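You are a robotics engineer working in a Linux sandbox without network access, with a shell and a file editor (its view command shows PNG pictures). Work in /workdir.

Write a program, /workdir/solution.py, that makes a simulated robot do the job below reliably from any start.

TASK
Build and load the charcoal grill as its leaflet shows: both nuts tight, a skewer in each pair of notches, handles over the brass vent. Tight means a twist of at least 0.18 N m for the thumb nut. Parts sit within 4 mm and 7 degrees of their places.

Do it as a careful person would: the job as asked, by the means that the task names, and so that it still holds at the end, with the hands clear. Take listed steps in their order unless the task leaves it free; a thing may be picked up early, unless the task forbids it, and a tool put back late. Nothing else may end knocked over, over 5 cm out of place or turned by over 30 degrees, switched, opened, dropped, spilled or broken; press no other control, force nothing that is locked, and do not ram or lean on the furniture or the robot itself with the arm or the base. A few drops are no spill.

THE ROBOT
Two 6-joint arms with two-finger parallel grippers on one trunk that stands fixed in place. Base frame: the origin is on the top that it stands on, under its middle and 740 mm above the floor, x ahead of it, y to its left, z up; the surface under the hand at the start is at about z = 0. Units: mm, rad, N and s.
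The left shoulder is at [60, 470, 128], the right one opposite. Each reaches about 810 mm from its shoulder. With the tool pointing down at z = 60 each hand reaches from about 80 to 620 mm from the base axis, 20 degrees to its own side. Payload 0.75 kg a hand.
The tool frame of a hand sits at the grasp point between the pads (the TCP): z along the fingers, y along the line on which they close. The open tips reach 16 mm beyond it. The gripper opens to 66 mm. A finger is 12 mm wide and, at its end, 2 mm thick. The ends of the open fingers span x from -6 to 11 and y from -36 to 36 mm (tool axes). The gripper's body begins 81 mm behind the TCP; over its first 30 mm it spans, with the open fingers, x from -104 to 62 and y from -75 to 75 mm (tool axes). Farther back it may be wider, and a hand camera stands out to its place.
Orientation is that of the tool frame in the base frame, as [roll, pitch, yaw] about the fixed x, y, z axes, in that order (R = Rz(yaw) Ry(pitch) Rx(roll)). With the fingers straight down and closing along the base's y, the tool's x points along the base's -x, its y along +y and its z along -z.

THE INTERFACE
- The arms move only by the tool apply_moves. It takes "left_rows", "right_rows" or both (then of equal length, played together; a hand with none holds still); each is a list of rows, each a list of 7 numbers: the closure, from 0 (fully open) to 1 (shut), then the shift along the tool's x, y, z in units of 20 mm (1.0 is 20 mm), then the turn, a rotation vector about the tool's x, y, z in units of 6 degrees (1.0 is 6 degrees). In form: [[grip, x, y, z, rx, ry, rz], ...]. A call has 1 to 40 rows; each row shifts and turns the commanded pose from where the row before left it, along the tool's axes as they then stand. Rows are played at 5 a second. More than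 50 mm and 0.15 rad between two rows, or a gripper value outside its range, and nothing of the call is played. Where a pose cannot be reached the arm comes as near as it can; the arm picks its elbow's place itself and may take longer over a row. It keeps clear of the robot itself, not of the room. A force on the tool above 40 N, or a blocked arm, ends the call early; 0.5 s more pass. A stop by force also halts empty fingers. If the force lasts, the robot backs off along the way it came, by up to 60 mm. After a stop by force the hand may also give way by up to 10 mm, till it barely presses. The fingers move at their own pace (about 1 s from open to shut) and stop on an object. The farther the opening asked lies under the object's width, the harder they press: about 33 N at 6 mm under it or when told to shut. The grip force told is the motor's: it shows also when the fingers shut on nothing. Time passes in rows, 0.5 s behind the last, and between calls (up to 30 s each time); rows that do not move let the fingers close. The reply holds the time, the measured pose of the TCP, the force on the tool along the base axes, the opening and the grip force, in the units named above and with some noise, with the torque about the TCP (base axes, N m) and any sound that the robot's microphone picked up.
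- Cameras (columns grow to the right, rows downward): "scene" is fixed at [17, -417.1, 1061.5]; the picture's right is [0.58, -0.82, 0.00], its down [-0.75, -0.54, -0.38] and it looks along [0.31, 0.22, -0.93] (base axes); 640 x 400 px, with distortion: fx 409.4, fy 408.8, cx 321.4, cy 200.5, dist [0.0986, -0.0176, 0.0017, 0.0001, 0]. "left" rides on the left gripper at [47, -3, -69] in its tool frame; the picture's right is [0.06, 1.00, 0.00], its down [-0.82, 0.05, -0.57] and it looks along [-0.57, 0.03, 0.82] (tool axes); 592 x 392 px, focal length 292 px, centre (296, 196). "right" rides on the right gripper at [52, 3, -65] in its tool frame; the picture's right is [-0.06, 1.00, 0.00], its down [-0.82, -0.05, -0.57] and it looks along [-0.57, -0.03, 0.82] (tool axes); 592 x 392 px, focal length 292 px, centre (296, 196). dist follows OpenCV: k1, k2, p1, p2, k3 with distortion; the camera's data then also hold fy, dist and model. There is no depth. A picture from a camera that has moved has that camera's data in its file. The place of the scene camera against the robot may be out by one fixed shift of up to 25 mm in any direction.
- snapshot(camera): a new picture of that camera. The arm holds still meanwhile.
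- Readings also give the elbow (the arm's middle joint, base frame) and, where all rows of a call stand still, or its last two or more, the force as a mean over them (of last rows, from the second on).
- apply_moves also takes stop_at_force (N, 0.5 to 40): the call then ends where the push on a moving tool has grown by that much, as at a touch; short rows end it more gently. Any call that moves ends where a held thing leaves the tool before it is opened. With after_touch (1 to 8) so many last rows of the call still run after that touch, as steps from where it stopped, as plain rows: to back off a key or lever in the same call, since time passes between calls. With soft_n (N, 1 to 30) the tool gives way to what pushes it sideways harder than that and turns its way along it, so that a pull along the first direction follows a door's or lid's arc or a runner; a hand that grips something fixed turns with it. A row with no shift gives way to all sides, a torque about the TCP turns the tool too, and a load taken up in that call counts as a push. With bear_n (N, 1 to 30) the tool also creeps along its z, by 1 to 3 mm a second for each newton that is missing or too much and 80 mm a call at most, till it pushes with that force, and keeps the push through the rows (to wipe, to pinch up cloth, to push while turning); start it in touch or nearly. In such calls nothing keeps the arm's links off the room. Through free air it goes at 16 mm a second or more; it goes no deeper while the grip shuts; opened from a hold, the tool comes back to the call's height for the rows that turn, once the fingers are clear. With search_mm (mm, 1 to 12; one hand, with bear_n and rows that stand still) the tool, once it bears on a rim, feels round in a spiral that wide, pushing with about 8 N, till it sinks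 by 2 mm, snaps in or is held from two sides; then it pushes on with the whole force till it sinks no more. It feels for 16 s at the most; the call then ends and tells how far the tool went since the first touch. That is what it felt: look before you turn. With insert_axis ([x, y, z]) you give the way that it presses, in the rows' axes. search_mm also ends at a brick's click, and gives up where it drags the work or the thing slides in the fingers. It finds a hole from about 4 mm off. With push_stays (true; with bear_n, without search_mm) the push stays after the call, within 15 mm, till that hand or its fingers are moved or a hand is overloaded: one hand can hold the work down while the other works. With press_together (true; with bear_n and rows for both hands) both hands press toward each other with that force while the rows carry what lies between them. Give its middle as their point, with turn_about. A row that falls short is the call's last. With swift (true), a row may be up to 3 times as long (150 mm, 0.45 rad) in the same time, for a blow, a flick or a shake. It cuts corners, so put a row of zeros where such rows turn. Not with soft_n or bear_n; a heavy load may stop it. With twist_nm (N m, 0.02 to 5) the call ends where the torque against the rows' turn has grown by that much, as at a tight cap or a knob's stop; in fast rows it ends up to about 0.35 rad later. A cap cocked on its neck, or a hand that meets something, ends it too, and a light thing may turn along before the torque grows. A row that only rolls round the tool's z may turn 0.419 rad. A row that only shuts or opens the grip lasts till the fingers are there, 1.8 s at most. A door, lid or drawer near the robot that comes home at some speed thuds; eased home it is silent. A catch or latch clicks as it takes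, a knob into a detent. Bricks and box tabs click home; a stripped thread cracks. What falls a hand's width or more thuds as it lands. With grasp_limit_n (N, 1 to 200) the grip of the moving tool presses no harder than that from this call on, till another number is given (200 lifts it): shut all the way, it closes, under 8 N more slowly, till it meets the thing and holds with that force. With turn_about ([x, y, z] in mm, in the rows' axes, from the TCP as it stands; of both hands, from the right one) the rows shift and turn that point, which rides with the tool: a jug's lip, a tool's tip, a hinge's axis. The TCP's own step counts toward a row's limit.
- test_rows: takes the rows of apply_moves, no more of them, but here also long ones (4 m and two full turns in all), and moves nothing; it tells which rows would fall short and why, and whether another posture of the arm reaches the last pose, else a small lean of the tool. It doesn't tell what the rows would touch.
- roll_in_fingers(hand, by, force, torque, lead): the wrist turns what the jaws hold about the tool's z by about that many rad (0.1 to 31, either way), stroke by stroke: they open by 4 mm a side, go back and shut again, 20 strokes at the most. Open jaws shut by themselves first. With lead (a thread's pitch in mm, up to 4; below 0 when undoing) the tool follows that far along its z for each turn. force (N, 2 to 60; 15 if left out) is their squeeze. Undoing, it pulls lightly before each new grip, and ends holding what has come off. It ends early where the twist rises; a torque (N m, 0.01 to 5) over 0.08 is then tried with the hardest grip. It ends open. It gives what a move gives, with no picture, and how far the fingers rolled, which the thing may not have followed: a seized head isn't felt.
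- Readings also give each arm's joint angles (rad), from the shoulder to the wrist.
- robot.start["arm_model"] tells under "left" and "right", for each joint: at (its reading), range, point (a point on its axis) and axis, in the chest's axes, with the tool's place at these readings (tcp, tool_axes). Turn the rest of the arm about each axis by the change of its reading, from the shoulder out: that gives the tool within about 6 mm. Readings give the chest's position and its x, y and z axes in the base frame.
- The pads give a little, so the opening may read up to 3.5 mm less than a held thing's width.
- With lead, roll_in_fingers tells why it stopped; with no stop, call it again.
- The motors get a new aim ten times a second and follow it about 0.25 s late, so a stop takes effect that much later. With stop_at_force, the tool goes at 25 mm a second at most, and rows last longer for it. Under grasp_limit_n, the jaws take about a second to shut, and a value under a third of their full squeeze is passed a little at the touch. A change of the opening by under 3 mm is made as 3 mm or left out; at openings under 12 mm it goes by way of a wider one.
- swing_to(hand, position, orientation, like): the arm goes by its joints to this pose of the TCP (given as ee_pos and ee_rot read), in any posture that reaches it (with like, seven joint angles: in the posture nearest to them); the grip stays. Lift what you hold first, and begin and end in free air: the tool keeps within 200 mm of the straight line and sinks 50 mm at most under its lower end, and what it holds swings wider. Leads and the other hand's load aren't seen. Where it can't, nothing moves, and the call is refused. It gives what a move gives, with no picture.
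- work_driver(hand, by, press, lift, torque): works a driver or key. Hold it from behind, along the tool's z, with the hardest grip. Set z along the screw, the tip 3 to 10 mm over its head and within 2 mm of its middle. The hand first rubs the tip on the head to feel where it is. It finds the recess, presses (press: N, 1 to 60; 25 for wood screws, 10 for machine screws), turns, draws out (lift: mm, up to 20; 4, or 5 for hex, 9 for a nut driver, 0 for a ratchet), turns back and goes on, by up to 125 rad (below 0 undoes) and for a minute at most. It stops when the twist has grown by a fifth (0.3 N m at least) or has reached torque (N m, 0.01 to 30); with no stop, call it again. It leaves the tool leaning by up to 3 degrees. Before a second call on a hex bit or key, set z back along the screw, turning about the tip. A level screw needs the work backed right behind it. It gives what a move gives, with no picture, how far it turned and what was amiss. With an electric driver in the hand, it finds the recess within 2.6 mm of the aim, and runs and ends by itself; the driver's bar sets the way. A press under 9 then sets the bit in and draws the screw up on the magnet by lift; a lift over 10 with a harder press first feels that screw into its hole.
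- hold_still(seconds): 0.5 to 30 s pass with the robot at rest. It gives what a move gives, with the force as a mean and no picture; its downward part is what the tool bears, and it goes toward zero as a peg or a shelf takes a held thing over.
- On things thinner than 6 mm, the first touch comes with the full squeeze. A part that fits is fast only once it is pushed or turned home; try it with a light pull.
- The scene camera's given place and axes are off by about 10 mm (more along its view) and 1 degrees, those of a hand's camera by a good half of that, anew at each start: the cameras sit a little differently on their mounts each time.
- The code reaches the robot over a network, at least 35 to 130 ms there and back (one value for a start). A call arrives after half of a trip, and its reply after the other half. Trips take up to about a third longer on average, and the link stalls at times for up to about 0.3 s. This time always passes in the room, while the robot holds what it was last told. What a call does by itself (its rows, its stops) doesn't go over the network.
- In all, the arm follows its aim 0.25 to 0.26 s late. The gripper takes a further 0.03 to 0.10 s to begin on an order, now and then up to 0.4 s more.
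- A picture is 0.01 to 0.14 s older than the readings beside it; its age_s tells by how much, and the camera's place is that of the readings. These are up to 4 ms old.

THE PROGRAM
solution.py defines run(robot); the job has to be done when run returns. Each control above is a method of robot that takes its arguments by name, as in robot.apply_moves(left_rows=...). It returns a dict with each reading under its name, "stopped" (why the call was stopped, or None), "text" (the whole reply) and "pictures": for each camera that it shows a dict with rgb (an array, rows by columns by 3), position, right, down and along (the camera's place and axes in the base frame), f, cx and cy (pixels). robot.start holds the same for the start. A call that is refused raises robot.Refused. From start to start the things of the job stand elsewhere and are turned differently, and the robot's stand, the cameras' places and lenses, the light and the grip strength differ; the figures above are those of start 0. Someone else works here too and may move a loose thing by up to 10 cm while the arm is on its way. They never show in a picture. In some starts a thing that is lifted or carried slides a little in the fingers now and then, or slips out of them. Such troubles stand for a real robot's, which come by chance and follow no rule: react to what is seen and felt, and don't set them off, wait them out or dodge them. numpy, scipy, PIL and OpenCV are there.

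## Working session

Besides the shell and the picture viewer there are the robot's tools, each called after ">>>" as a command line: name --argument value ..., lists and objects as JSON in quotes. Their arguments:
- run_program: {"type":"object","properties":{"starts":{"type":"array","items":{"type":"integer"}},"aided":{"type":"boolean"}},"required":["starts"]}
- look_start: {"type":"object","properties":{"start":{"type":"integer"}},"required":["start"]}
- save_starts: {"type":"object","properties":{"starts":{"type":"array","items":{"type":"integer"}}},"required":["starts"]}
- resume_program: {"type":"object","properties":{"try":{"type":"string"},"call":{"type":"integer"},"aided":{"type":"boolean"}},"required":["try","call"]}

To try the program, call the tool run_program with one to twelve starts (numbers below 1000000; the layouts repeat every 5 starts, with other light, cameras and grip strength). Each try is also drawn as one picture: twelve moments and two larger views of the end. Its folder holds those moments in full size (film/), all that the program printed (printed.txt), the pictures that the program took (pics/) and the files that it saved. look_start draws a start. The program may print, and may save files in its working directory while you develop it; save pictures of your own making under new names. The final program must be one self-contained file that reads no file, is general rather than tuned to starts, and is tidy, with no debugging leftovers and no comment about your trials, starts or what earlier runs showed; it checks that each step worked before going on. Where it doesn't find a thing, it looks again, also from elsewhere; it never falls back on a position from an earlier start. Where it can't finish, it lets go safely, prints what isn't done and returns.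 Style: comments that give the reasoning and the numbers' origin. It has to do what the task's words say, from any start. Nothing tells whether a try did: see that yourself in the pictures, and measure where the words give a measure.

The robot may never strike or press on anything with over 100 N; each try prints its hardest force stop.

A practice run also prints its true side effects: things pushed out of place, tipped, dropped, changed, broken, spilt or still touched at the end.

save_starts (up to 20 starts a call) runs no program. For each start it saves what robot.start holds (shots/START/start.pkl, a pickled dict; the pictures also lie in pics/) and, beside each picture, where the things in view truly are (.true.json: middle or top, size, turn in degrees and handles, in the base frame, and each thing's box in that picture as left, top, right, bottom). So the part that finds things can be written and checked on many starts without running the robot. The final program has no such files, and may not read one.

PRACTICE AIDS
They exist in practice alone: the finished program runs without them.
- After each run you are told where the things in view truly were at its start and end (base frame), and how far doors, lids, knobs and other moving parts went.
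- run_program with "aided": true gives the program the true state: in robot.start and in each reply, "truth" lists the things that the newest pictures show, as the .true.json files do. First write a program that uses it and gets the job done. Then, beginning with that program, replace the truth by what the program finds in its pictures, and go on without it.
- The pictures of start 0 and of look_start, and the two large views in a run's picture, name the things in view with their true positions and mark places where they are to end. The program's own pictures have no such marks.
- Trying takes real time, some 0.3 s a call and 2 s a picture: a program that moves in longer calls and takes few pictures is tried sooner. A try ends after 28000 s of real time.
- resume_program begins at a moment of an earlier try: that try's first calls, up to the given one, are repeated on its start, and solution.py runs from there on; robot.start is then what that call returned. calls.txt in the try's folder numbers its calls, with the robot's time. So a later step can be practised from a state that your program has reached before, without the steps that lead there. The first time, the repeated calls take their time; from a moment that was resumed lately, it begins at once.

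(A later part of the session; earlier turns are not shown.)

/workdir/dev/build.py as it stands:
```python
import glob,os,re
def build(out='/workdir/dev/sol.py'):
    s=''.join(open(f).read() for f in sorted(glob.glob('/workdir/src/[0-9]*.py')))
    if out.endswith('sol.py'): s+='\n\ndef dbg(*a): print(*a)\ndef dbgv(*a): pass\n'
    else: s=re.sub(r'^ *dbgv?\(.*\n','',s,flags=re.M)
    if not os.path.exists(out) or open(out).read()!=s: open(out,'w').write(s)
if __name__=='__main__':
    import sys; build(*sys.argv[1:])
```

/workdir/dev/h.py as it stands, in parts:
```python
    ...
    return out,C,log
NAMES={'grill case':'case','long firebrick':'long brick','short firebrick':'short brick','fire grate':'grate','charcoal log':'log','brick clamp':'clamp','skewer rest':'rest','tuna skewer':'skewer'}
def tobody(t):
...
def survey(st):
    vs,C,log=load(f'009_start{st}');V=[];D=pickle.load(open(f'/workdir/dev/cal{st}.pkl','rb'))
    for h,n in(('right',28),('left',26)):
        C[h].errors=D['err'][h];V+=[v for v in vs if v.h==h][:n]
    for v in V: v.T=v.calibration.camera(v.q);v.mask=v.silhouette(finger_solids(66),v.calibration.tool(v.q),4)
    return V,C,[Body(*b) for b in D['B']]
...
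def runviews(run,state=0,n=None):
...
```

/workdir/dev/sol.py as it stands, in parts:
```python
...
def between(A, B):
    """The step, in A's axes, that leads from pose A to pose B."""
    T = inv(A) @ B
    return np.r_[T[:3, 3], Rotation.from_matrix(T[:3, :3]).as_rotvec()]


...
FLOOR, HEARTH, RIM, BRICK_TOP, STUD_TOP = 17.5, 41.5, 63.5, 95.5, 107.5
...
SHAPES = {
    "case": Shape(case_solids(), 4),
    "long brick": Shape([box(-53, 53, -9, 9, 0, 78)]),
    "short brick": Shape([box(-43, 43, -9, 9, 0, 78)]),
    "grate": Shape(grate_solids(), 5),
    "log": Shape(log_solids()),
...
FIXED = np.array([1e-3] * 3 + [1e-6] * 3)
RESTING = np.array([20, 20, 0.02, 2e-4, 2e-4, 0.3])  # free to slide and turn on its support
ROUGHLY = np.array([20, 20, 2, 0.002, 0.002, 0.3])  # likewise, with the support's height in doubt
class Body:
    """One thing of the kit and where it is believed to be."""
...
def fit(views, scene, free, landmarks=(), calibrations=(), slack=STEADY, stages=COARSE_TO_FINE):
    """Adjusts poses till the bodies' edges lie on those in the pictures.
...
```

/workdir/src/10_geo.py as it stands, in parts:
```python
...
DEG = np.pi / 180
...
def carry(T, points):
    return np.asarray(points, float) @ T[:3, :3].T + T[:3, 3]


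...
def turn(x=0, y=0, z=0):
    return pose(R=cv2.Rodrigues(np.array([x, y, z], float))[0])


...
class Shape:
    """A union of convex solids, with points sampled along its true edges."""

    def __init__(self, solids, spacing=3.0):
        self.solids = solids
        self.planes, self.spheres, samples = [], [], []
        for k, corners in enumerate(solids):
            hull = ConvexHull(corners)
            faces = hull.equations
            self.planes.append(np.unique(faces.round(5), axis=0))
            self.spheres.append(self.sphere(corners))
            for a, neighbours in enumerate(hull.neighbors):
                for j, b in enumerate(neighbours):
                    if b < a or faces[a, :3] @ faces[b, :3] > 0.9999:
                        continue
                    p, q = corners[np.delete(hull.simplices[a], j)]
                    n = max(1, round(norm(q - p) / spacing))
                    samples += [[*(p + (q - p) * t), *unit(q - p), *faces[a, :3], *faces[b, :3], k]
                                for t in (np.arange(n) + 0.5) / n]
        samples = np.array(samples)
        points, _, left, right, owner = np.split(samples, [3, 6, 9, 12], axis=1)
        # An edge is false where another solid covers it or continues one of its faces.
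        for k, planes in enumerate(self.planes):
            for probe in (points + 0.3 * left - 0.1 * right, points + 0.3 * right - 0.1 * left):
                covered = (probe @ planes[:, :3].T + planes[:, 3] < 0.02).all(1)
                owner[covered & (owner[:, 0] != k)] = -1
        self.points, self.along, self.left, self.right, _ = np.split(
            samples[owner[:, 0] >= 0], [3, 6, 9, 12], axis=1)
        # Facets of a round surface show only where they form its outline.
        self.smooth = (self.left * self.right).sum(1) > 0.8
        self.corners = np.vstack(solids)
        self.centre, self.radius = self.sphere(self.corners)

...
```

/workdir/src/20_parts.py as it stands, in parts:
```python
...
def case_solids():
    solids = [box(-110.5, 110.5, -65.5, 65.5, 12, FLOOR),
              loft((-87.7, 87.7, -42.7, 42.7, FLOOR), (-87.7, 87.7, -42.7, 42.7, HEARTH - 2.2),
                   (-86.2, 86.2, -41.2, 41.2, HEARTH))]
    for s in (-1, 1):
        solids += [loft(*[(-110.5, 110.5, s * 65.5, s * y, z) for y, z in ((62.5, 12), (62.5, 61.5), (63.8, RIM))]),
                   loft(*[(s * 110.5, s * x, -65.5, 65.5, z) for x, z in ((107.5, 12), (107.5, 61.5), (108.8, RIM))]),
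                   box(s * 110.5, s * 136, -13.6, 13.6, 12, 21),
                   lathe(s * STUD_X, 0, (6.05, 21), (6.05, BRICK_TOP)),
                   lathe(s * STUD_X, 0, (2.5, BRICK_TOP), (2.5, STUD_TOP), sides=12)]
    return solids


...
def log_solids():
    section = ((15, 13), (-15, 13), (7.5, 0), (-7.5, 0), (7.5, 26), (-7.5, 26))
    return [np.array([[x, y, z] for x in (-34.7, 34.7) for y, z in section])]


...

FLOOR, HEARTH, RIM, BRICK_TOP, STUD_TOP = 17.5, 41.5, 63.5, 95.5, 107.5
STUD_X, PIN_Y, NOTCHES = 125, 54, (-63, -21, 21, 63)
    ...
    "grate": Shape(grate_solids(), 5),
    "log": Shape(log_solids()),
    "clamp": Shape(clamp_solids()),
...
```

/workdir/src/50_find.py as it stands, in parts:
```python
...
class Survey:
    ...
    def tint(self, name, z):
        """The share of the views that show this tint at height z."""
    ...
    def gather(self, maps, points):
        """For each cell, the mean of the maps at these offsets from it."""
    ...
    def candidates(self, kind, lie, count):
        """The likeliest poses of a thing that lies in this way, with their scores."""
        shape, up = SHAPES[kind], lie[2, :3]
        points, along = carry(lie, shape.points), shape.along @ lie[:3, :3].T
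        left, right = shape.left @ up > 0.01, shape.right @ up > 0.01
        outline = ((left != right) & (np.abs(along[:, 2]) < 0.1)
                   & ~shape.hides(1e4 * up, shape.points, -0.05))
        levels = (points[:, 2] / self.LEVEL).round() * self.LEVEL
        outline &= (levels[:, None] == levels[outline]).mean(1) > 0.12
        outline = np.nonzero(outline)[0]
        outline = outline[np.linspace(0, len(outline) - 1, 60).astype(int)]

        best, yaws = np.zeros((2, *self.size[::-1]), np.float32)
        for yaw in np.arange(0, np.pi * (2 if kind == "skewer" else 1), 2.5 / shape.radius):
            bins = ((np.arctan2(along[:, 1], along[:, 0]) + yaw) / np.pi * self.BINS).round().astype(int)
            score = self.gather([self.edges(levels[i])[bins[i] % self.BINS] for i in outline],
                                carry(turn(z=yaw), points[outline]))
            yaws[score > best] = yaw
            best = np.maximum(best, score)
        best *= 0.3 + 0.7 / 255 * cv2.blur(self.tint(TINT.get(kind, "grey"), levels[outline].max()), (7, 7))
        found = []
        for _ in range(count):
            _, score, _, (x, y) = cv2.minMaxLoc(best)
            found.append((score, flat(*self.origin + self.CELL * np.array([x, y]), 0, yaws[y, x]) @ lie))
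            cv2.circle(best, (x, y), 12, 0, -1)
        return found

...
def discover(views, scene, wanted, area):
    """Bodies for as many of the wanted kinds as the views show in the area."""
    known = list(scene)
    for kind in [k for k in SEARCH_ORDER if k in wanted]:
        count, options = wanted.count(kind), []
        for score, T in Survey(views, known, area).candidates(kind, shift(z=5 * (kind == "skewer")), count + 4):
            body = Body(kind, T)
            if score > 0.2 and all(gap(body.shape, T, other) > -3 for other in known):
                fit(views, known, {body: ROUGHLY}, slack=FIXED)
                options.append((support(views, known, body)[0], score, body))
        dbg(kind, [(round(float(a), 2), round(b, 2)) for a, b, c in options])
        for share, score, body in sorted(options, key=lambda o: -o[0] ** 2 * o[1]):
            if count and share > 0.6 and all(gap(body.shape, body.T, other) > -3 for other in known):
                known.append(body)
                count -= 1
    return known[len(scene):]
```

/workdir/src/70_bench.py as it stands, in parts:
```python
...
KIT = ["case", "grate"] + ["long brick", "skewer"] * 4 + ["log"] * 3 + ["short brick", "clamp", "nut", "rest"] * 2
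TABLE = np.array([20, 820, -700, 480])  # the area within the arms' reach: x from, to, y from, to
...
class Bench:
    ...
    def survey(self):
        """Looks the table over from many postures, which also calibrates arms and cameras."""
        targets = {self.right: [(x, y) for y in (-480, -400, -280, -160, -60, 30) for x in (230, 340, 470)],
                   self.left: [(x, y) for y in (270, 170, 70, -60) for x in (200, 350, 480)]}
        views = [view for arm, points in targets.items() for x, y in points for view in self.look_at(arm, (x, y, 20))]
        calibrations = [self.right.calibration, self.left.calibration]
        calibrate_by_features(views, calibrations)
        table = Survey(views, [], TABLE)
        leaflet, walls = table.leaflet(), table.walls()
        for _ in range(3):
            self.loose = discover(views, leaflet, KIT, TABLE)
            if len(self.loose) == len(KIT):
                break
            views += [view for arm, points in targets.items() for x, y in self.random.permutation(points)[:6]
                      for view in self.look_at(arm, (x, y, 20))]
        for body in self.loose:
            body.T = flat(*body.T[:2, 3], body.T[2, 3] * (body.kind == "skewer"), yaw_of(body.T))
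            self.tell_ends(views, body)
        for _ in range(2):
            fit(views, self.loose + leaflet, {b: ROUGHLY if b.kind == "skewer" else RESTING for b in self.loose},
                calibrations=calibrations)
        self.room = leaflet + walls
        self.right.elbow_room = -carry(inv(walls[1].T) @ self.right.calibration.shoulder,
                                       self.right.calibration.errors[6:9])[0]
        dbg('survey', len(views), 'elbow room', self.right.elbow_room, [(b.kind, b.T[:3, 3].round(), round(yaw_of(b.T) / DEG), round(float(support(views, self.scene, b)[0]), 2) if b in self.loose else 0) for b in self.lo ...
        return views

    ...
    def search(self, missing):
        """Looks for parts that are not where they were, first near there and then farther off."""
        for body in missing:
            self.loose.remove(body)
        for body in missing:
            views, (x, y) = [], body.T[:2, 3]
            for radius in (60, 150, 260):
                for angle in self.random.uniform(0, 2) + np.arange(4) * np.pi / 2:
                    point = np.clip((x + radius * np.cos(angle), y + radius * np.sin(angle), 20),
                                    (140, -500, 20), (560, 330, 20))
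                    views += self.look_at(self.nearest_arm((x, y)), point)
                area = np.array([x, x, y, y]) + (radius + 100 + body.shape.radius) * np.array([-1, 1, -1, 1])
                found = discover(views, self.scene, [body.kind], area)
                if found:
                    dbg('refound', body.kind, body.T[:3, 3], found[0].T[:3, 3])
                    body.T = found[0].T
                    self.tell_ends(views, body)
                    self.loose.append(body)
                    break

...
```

View /workdir/v/a.png

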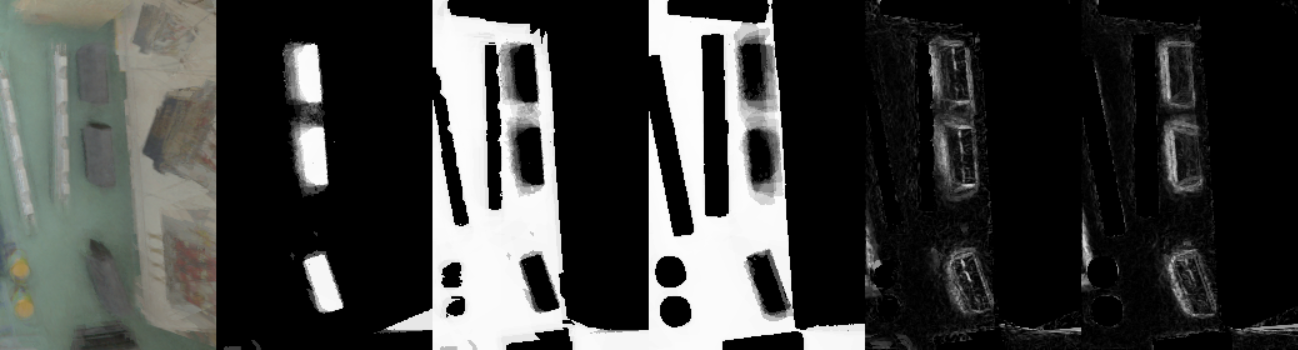

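```bash
cd /workdir && python - <<'E'
p='src/50_find.py';s=open(p).read()
s=s.replace('''            yaws[score > best] = yaw
''','''            if kind != "skewer":  # those lie on a tray; all else has the green table round it
                score *= 0.5 + 0.5 * self.gather([self.tint("green", 0)] * len(ring), carry(turn(z=yaw), ring))
            yaws[score > best] = yaw
''').replace('''
        best, yaws = np.zeros''','''        ring = np.array([(x, y, 0) for x in (-1, -0.5, 0, 0.5, 1) for y in (-1, 0, 1) if 1 in (abs(x), abs(y))])
        ring *= points.max(0) + 8

        best, yaws = np.zeros''').replace("score > 0.2 and","score > 0.15 and")
open(p,'w').write(s)
p='src/10_geo.py';s=open(p).read()
s=s.replace("spacing=3.0):","spacing=3.0, crease=37 * DEG):").replace("(self.left * self.right).sum(1) > 0.8","(self.left * self.right).sum(1) > np.cos(crease)")
open(p,'w').write(s)
p='src/20_parts.py';s=open(p).read()
s=s.replace("Shape(log_solids())","Shape(log_solids(), crease=70 * DEG)").replace("17.5, 41.5, 63.5, 95.5, 107.5","16.5, 40.5, 62.5, 94.5, 106.5")
s=s.replace("65.5, 12, FLOOR","65.5, 11, FLOOR").replace("(62.5, 12), (62.5, 61.5)","(62.5, 11), (62.5, RIM - 2)").replace("(107.5, 12), (107.5, 61.5)","(107.5, 11), (107.5, RIM - 2)").replace("13.6, 12, 21)","13.6, 11, 20)").replace("(6.05, 21)","(6.05, 20)")
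open(p,'w').write(s)
p='src/70_bench.py';s=open(p).read()
s=s.replace("discover(views, leaflet, KIT","discover(views, leaflet + walls + self.own_body, KIT").replace("discover(views, self.scene, [body","discover(views, self.things + self.room + self.own_body, [body")
open(p,'w').write(s)
E
cat > dev/f7.py <<'E'
from h import *
sol.dbg=lambda k,o:print(k,*[f'{a:.2f}/{b:.2f}'.replace('0.','.') for a,b in o])
job,V=runviews(sys.argv[1]);V=V[:30];t=time.time()
F=discover(V,job.room+job.own_body,KIT,TABLE);print(len(F),time.time()-t)
print([(b.kind,*b.T[:3,3].round(1).tolist()) for b in F if b.kind in('case','log','long brick')])
print([(v.h[0],*v.T[:3,3].round().astype(int).tolist()) for v in V])
E
python dev/f7.py 015_start21
```

```text
case .85/.58 .35/.41 .33/.38 .26/.35 .33/.34
long brick .86/.66 .83/.60 .74/.54 .24/.50 .82/.48 .29/.46 .26/.45 .35/.44
short brick .87/.57 .84/.49 .25/.41 .23/.35 .26/.32 .17/.31
nut .89/.77 .89/.74
skewer .85/.55 .78/.48 .85/.47 .43/.37 .37/.36 .41/.31 .30/.29 .84/.27
clamp .85/.58 .87/.53 .32/.36 .28/.35 .38/.34 .27/.30
rest .86/.62 .86/.55 .35/.48 .34/.46 .56/.44 .32/.42
grate .40/.32 .68/.30 .48/.28 .37/.23 .35/.23
log .77/.36 .71/.35 .29/.26 .64/.25
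21 16.663806200027466
[('case', 284.7, -148.3, 1.0), ('long brick', 366.1, 130.2, -0.3), ('long brick', 182.3, 15.5, 0.1), ('long brick', 460.6, 80.9, -0.4), ('long brick', 187.7, 79.0, -0.1), ('log', 503.8, -98.3, 0.6), ('log', 496.0, 1.6, 0.7), ('log', 513.8, -250.0, 0.3)]
[('r', 267, -445, 281), ('r', 318, -265, 259), ('r', 463, -318, 288), ('r', 367, -354, 252), ('r', 287, -225, 252), ('r', 488, -396, 305), ('r', 277, -339, 315), ('r', 342, -287, 306), ('r', 370, -263, 276), ('r', 286, -215, 253), ('r', 272, -8, 263), ('r', 403, -168, 287), ('r', 115, -83, 303), ('r', 231, -164, 304), ('r', 352, -57, 247), ('r', 299, -76, 279), ('r', 198, 35, 258), ('r', 444, -159, 219), ('l', 352, 338, 235), ('l', 263, 315, 240), ('l', 367, 106, 269), ('l', 134, 181, 293), ('l', 277, 54, 256), ('l', 406, 300, 291), ('l', 337, 110, 297), ('l', 359, 85, 275), ('l', 383, 191, 232), ('l', 184, 5, 250), ('l', 221, 64, 255), ('l', 259, 58, 232)]
```

```bash
cd /workdir && cat > dev/f8.py <<'E'
from h import *
import copy
def sub(sel):
    s=copy.copy(SHAPES['case']);m=sel(s.points)
    for a in('points','along','left','right','smooth'): setattr(s,a,getattr(s,a)[m])
    return s
for st in (20,22,24):
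    V,C,B=survey(st);c=[b for b in B if b.kind=='case'][0];O=[b for b in B if b is not c]
    for _ in range(2): fit(V,B,{b:RESTING for b in O if b.kind!='skewer'},calibrations=list(C.values()))
    out={}
    for n,sel in dict(rimout=lambda p:(abs(p[:,2]-RIM)<.1)&((abs(p[:,1])>65)|(abs(abs(p[:,0])-110.5)<.1)),hearth=lambda p:(abs(p[:,2]-HEARTH)<.1)&(abs(p[:,0])<88),hearthlow=lambda p:(abs(p[:,2]-HEARTH+2.2)<.1)&(abs(p[:,0])<88),post=lambda p:(p[:,2]>70)&(p[:,2]<95),stud=lambda p:p[:,2]>95,bottom=lambda p:p[:,2]<12).items():
        b=Body('case',c.T);b.shape=sub(sel);fit(V,O,{b:ROUGHLY},slack=FIXED);out[n]=between(c.T,b.T)[:3].round(2).tolist()
    print(st,out)
    print([(b.kind,round(float((fit(V,B,{b:ROUGHLY},slack=FIXED),b.T[2,3])[1]),1)) for b in O])
E
python dev/f8.py
```

```text
20 {'rimout': [-1.04, 1.84, -0.75], 'hearth': [0.5, 0.73, 1.08], 'hearthlow': [1.39, 0.25, 0.33], 'post': [0.39, 0.91, 1.07], 'stud': [0.15, 1.04, 1.43], 'bottom': [0.7, 0.95, 0.9]}
[('long brick', 0.0), ('long brick', -0.1), ('long brick', -0.2), ('long brick', -0.2), ('short brick', -0.1), ('short brick', -0.3), ('grate', -0.0), ('log', 0.5), ('log', 0.5), ('log', 0.6), ('clamp', 0.5), ('clamp', 0.3), ('rest', 0.1), ('rest', -0.2), ('skewer', 5.6)]
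22 {'rimout': [0.81, 0.65, -0.45], 'hearth': [-0.29, -0.48, 1.12], 'hearthlow': [-0.44, -0.94, 0.71], 'post': [-0.36, -0.36, 1.09], 'stud': [-0.65, -0.49, 1.47], 'bottom': [-0.21, -0.2, 0.66]}
[('long brick', 0.0), ('long brick', -0.0), ('long brick', -0.2), ('long brick', -0.1), ('short brick', -0.2), ('short brick', -0.1), ('grate', -0.1), ('log', 0.4), ('log', 0.5), ('clamp', 0.7), ('clamp', 0.3), ('rest', -0.1), ('rest', -0.0), ('skewer', 5.3), ('skewer', 5.3), ('log', 0.3)]
24 {'rimout': [0.02, 1.6, 0.0], 'hearth': [-1.04, 0.54, 1.04], 'hearthlow': [-0.04, 0.15, 0.47], 'post': [-1.11, 0.81, 1.31], 'stud': [-1.27, 0.59, 1.4], 'bottom': [-0.66, 0.95, 0.63]}
[('long brick', -0.0), ('long brick', -0.1), ('long brick', -0.1), ('short brick', -0.1), ('short brick', -0.3), ('grate', -0.2), ('log', 0.4), ('log', 0.3), ('log', 0.6), ('clamp', 0.4), ('clamp', 0.3), ('rest', -0.1), ('rest', -0.0), ('skewer', 5.6), ('skewer', 5.5), ('long brick', 0.0)]
```

```bash
cd /workdir && wc -l src/*.py dev/*.py && cat src/10_geo.py src/20_parts.py
```

```text
   137 src/10_geo.py
    91 src/20_parts.py
    97 src/30_kin.py
   228 src/40_view.py
   181 src/50_find.py
   131 src/60_arm.py
   299 src/70_bench.py
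   111 src/80_job.py
    14 dev/a3.py
    13 dev/a4.py
    14 dev/a5.py
    12 dev/a6.py
    57 dev/armfit.py
    69 dev/ba.py
    21 dev/ba2.py
    24 dev/ba3.py
    25 dev/ba4.py
    65 dev/base.py
     8 dev/build.py
     6 dev/c2.py
     5 dev/c3.py
     9 dev/c4.py
    22 dev/c5.py
    23 dev/c6.py
    33 dev/close.py
    43 dev/closeup_run.py
    18 dev/data.py
    48 dev/devrun.py
    14 dev/exp1.py
    27 dev/exp2.py
    21 dev/exp3.py
    11 dev/f1.py
    21 dev/f2.py
     8 dev/f3.py
     8 dev/f4.py
    15 dev/f5.py
    12 dev/f6.py
     6 dev/f7.py
    14 dev/f8.py
   120 dev/geo.py
    72 dev/h.py
    29 dev/kin.py
    19 dev/mont.py
    27 dev/sect.py
    62 dev/sfm.py
  1279 dev/sol.py
    55 dev/survey2.py
    36 dev/t1.py
    23 dev/t2.py
    29 dev/t3.py
    22 dev/t4.py
    24 dev/t5.py
    16 dev/t6.py
    13 dev/t7.py
    14 dev/t8.py
    11 dev/t9.py
    30 dev/t_sift.py
    32 dev/tomo.py
  3874 total
import collections
import functools
import itertools

import cv2
import numpy as np
from scipy.spatial import ConvexHull
from scipy.spatial.transform import Rotation

DEG = np.pi / 180
norm = np.linalg.norm


# ---------------------------------------------------------------- geometry
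# A pose is a 4 x 4 matrix in mm. A step is a shift and a rotation vector.

def pose(p=(0, 0, 0), R=np.eye(3)):
    T = np.eye(4)
    T[:3, 3], T[:3, :3] = p, R
    return T


def inv(T):
    return pose(-T[:3, :3].T @ T[:3, 3], T[:3, :3].T)


def carry(T, points):
    return np.asarray(points, float) @ T[:3, :3].T + T[:3, 3]


def shift(x=0, y=0, z=0):
    return pose((x, y, z))


def turn(x=0, y=0, z=0):
    return pose(R=cv2.Rodrigues(np.array([x, y, z], float))[0])


def flat(x, y, z=0, yaw=0):
    return shift(x, y, z) @ turn(z=yaw)


def step(d):
    return shift(*d[:3]) @ turn(*d[3:])


def between(A, B):
    """The step, in A's axes, that leads from pose A to pose B."""
    T = inv(A) @ B
    return np.r_[T[:3, 3], Rotation.from_matrix(T[:3, :3]).as_rotvec()]


def yaw_of(T):
    return np.arctan2(T[1, 0], T[0, 0])


def unit(v):
    return v / (norm(v, axis=-1, keepdims=True) + 1e-12)


def box(x0, x1, y0, y1, z0, z1):
    return np.array(list(itertools.product((x0, x1), (y0, y1), (z0, z1))), float)


def loft(*layers):
    """Corners of a solid through level rectangles (x0, x1, y0, y1, z)."""
    return np.vstack([box(*layer, layer[4])[::2] for layer in layers])


def lathe(x, y, *rings, sides=16):
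    """Corners of an upright round solid through rings (radius, z)."""
    angles = np.arange(sides) * 2 * np.pi / sides
    return np.array([[x + r * np.cos(a), y + r * np.sin(a), z] for r, z in rings for a in angles])


class Shape:
    """A union of convex solids, with points sampled along its true edges."""

    def __init__(self, solids, spacing=3.0, crease=37 * DEG):
        self.solids = solids
        self.planes, self.spheres, samples = [], [], []
        for k, corners in enumerate(solids):
            hull = ConvexHull(corners)
            faces = hull.equations
            self.planes.append(np.unique(faces.round(5), axis=0))
            self.spheres.append(self.sphere(corners))
            for a, neighbours in enumerate(hull.neighbors):
                for j, b in enumerate(neighbours):
                    if b < a or faces[a, :3] @ faces[b, :3] > 0.9999:
                        continue
                    p, q = corners[np.delete(hull.simplices[a], j)]
                    n = max(1, round(norm(q - p) / spacing))
                    samples += [[*(p + (q - p) * t), *unit(q - p), *faces[a, :3], *faces[b, :3], k]
                                for t in (np.arange(n) + 0.5) / n]
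        samples = np.array(samples)
        points, _, left, right, owner = np.split(samples, [3, 6, 9, 12], axis=1)
        # An edge is false where another solid covers it or continues one of its faces.
        for k, planes in enumerate(self.planes):
            for probe in (points + 0.3 * left - 0.1 * right, points + 0.3 * right - 0.1 * left):
                covered = (probe @ planes[:, :3].T + planes[:, 3] < 0.02).all(1)
                owner[covered & (owner[:, 0] != k)] = -1
        self.points, self.along, self.left, self.right, _ = np.split(
            samples[owner[:, 0] >= 0], [3, 6, 9, 12], axis=1)
        # Facets of a round surface show only where they form its outline.
        self.smooth = (self.left * self.right).sum(1) > np.cos(crease)
        self.corners = np.vstack(solids)
        self.centre, self.radius = self.sphere(self.corners)

    @staticmethod
    def sphere(corners):
        centre = (corners.min(0) + corners.max(0)) / 2
        return centre, norm(corners - centre, axis=1).max()

    def hides(self, eye, points, margin):
        """Which of the points (own frame) lie behind the shape, grown by margin."""
        length = norm(points - eye, axis=1)
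        rays = (points - eye) / length[:, None]

        def near(centre, radius):
            t = rays @ (centre - eye)
            return (norm(centre - eye) ** 2 - t * t < (radius + margin) ** 2) & (t - radius < length)

        hidden = np.zeros(len(points), bool)
        if near(self.centre, self.radius).any():
            for planes, sphere in zip(self.planes, self.spheres):
                i = np.nonzero(near(*sphere) & ~hidden)[0]
                if len(i):
                    slope = rays[i] @ planes[:, :3].T + 1e-12
                    t = -(planes[:, :3] @ eye + planes[:, 3] - margin) / slope
                    enter = np.where(slope < 0, t, 0).max(1)
                    leave = np.where(slope > 0, t, 1e9).min(1)
                    hidden[i] = (enter < leave - 0.1) & (enter < length[i] - 0.6 - 3 * max(margin, 0))
        return hidden

    def distance(self, points):
        """A lower bound on each point's distance from the shape; below 0 inside."""
        return np.min([(points @ p[:, :3].T + p[:, 3]).max(1) for p in self.planes], axis=0)


# ---------------------------------------------------------------- the kit
# Sizes are those of the kit's parts, in mm. Each part's frame lies under its middle.

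def case_solids():
    solids = [box(-110.5, 110.5, -65.5, 65.5, 11, FLOOR),
              loft((-87.7, 87.7, -42.7, 42.7, FLOOR), (-87.7, 87.7, -42.7, 42.7, HEARTH - 2.2),
                   (-86.2, 86.2, -41.2, 41.2, HEARTH))]
    for s in (-1, 1):
        solids += [loft(*[(-110.5, 110.5, s * 65.5, s * y, z) for y, z in ((62.5, 11), (62.5, RIM - 2), (63.8, RIM))]),
                   loft(*[(s * 110.5, s * x, -65.5, 65.5, z) for x, z in ((107.5, 11), (107.5, RIM - 2), (108.8, RIM))]),
                   box(s * 110.5, s * 136, -13.6, 13.6, 11, 20),
                   lathe(s * STUD_X, 0, (6.05, 20), (6.05, BRICK_TOP)),
                   lathe(s * STUD_X, 0, (2.5, BRICK_TOP), (2.5, STUD_TOP), sides=12)]
    return solids


def grate_solids():
    solids = []
    for s in (-1, 1):
        solids += [box(-86.5, 86.5, s * 34, s * 41.5, 0, 8), box(s * 79, s * 86.5, -34, 34, 0, 8)]
        solids += [box(s * x - 1.75, s * x + 1.75, -34, 34, 0, 18) for x in (17.5, 37.5, 72.5)]
        solids += [box(s * x - 2.75, s * x + 2.75, -34, 34, 0, 8) for x in (5.5, 27.5, 49.5, 60.5)]
    return solids


def log_solids():
    section = ((15, 13), (-15, 13), (7.5, 0), (-7.5, 0), (7.5, 26), (-7.5, 26))
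    return [np.array([[x, y, z] for x in (-34.7, 34.7) for y, z in section])]


def clamp_solids():
    """Length along x; the hole lies toward -y and the pins toward +y."""
    solids = [box(-66.3, 66.3, -27.5, 27.5, 12, 15)]
    for s in (-1, 1):
        solids += [box(s * 63.3, s * 66.3, -27.5, 27.5, 0, 12),
                   lathe(s * PIN_Y, 15.5, (2.5, 15), (2.5, 25.5), (1.7, 27), sides=12)]
    return solids


def rest_solids():
    solids = [box(-88, 88, -7, 7, 0, 12)]
    solids += [box(s * 88, s * 104, t * 3.4, t * 7, 0, 12) for s in (-1, 1) for t in (-1, 1)]
    gaps = (-90, *NOTCHES, 90)
    return solids + [loft((a + 3, b - 3, -3, 3, 12), (a + 8, b - 8, -3, 3, 20)) for a, b in zip(gaps, gaps[1:])]


def skewer_solids():
    """The frame lies under the middle cube; the handle points toward -x."""
    def rod(radius, x0, x1):
        return lathe(0, 10.5, (radius, x0), (radius, x1), sides=12)[:, [2, 0, 1]]

    return ([box(x - 8.75, x + 8.75, -10.6, 10.6, 0.5, 20.5) for x in (-28.5, 0, 28.5)]
            + [rod(8.7, -20, 20), rod(2, -69, 69), box(-99, -69, -4.5, 4.5, 9, 12)])


FLOOR, HEARTH, RIM, BRICK_TOP, STUD_TOP = 16.5, 40.5, 62.5, 94.5, 106.5
STUD_X, PIN_Y, NOTCHES = 125, 54, (-63, -21, 21, 63)
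SHAPES = {
    "case": Shape(case_solids(), 4),
    "long brick": Shape([box(-53, 53, -9, 9, 0, 78)]),
    "short brick": Shape([box(-43, 43, -9, 9, 0, 78)]),
    "grate": Shape(grate_solids(), 5),
    "log": Shape(log_solids(), crease=70 * DEG),
    "clamp": Shape(clamp_solids()),
    "nut": Shape([lathe(0, 0, (12.8, 0), (12.8, 13), (10.2, 16), sides=32)]),
    "rest": Shape(rest_solids()),
    "skewer": Shape(skewer_solids()),
    # An A3 sheet that leans back by 30 degrees; its frame lies at the middle of its foot.
    "leaflet": Shape([carry(turn(y=30 * DEG), box(0, 2, -210, 210, 0, 297))], 6),
    # The hand cameras see only a wall's foot; higher up, room is left for a window sill.
    "wall": Shape([box(0, 200, -900, 900, -100, 900), box(-60, 0, -900, 900, 370, 900)], 500),
    "clutter": Shape([box(0, 900, -900, 900, -200, 0)], 500),
    "mast": Shape([lathe(0, 0, (55, 0), (55, 60), sides=8), lathe(0, 0, (30, 60), (30, 900), sides=8)], 30),
    "arm stand": Shape([lathe(0, 0, (105, 0), (105, 25), (70, 80), (70, 170))], 30),
}

# How a part is taken: where the fingertips go in its frame, the tool's turns about the
# vertical in degrees, the part's width between the fingers and the openings to come with.
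Part = collections.namedtuple("Part", "mass tips turns width openings")
PARTS = {
    "long brick": Part(0.15, (0, 0, 54), (0, 180), 18, (44, 30)),
    "short brick": Part(0.12, (0, 0, 54), (0, 180), 18, (44, 30)),
    "grate": Part(0.15, (0, 0, 10), (90, 270), 38.5, (52,)),
    "log": Part(0.03, (0, 0, 8), (0, 180), 30, (50, 40)),
    "clamp": Part(0.08, (0, 0, 4), (0, 180), 55, (66,)),
    "nut": Part(0.03, (0, 0, 3), range(0, 360, 30), 25.6, (46, 34)),
    "rest": Part(0.08, (0, 0, 2.5), (0, 180), 14, (34, 22)),
    "skewer": Part(0.03, (-82, 0, 3), (0,), 9, (30, 20)),
}
```

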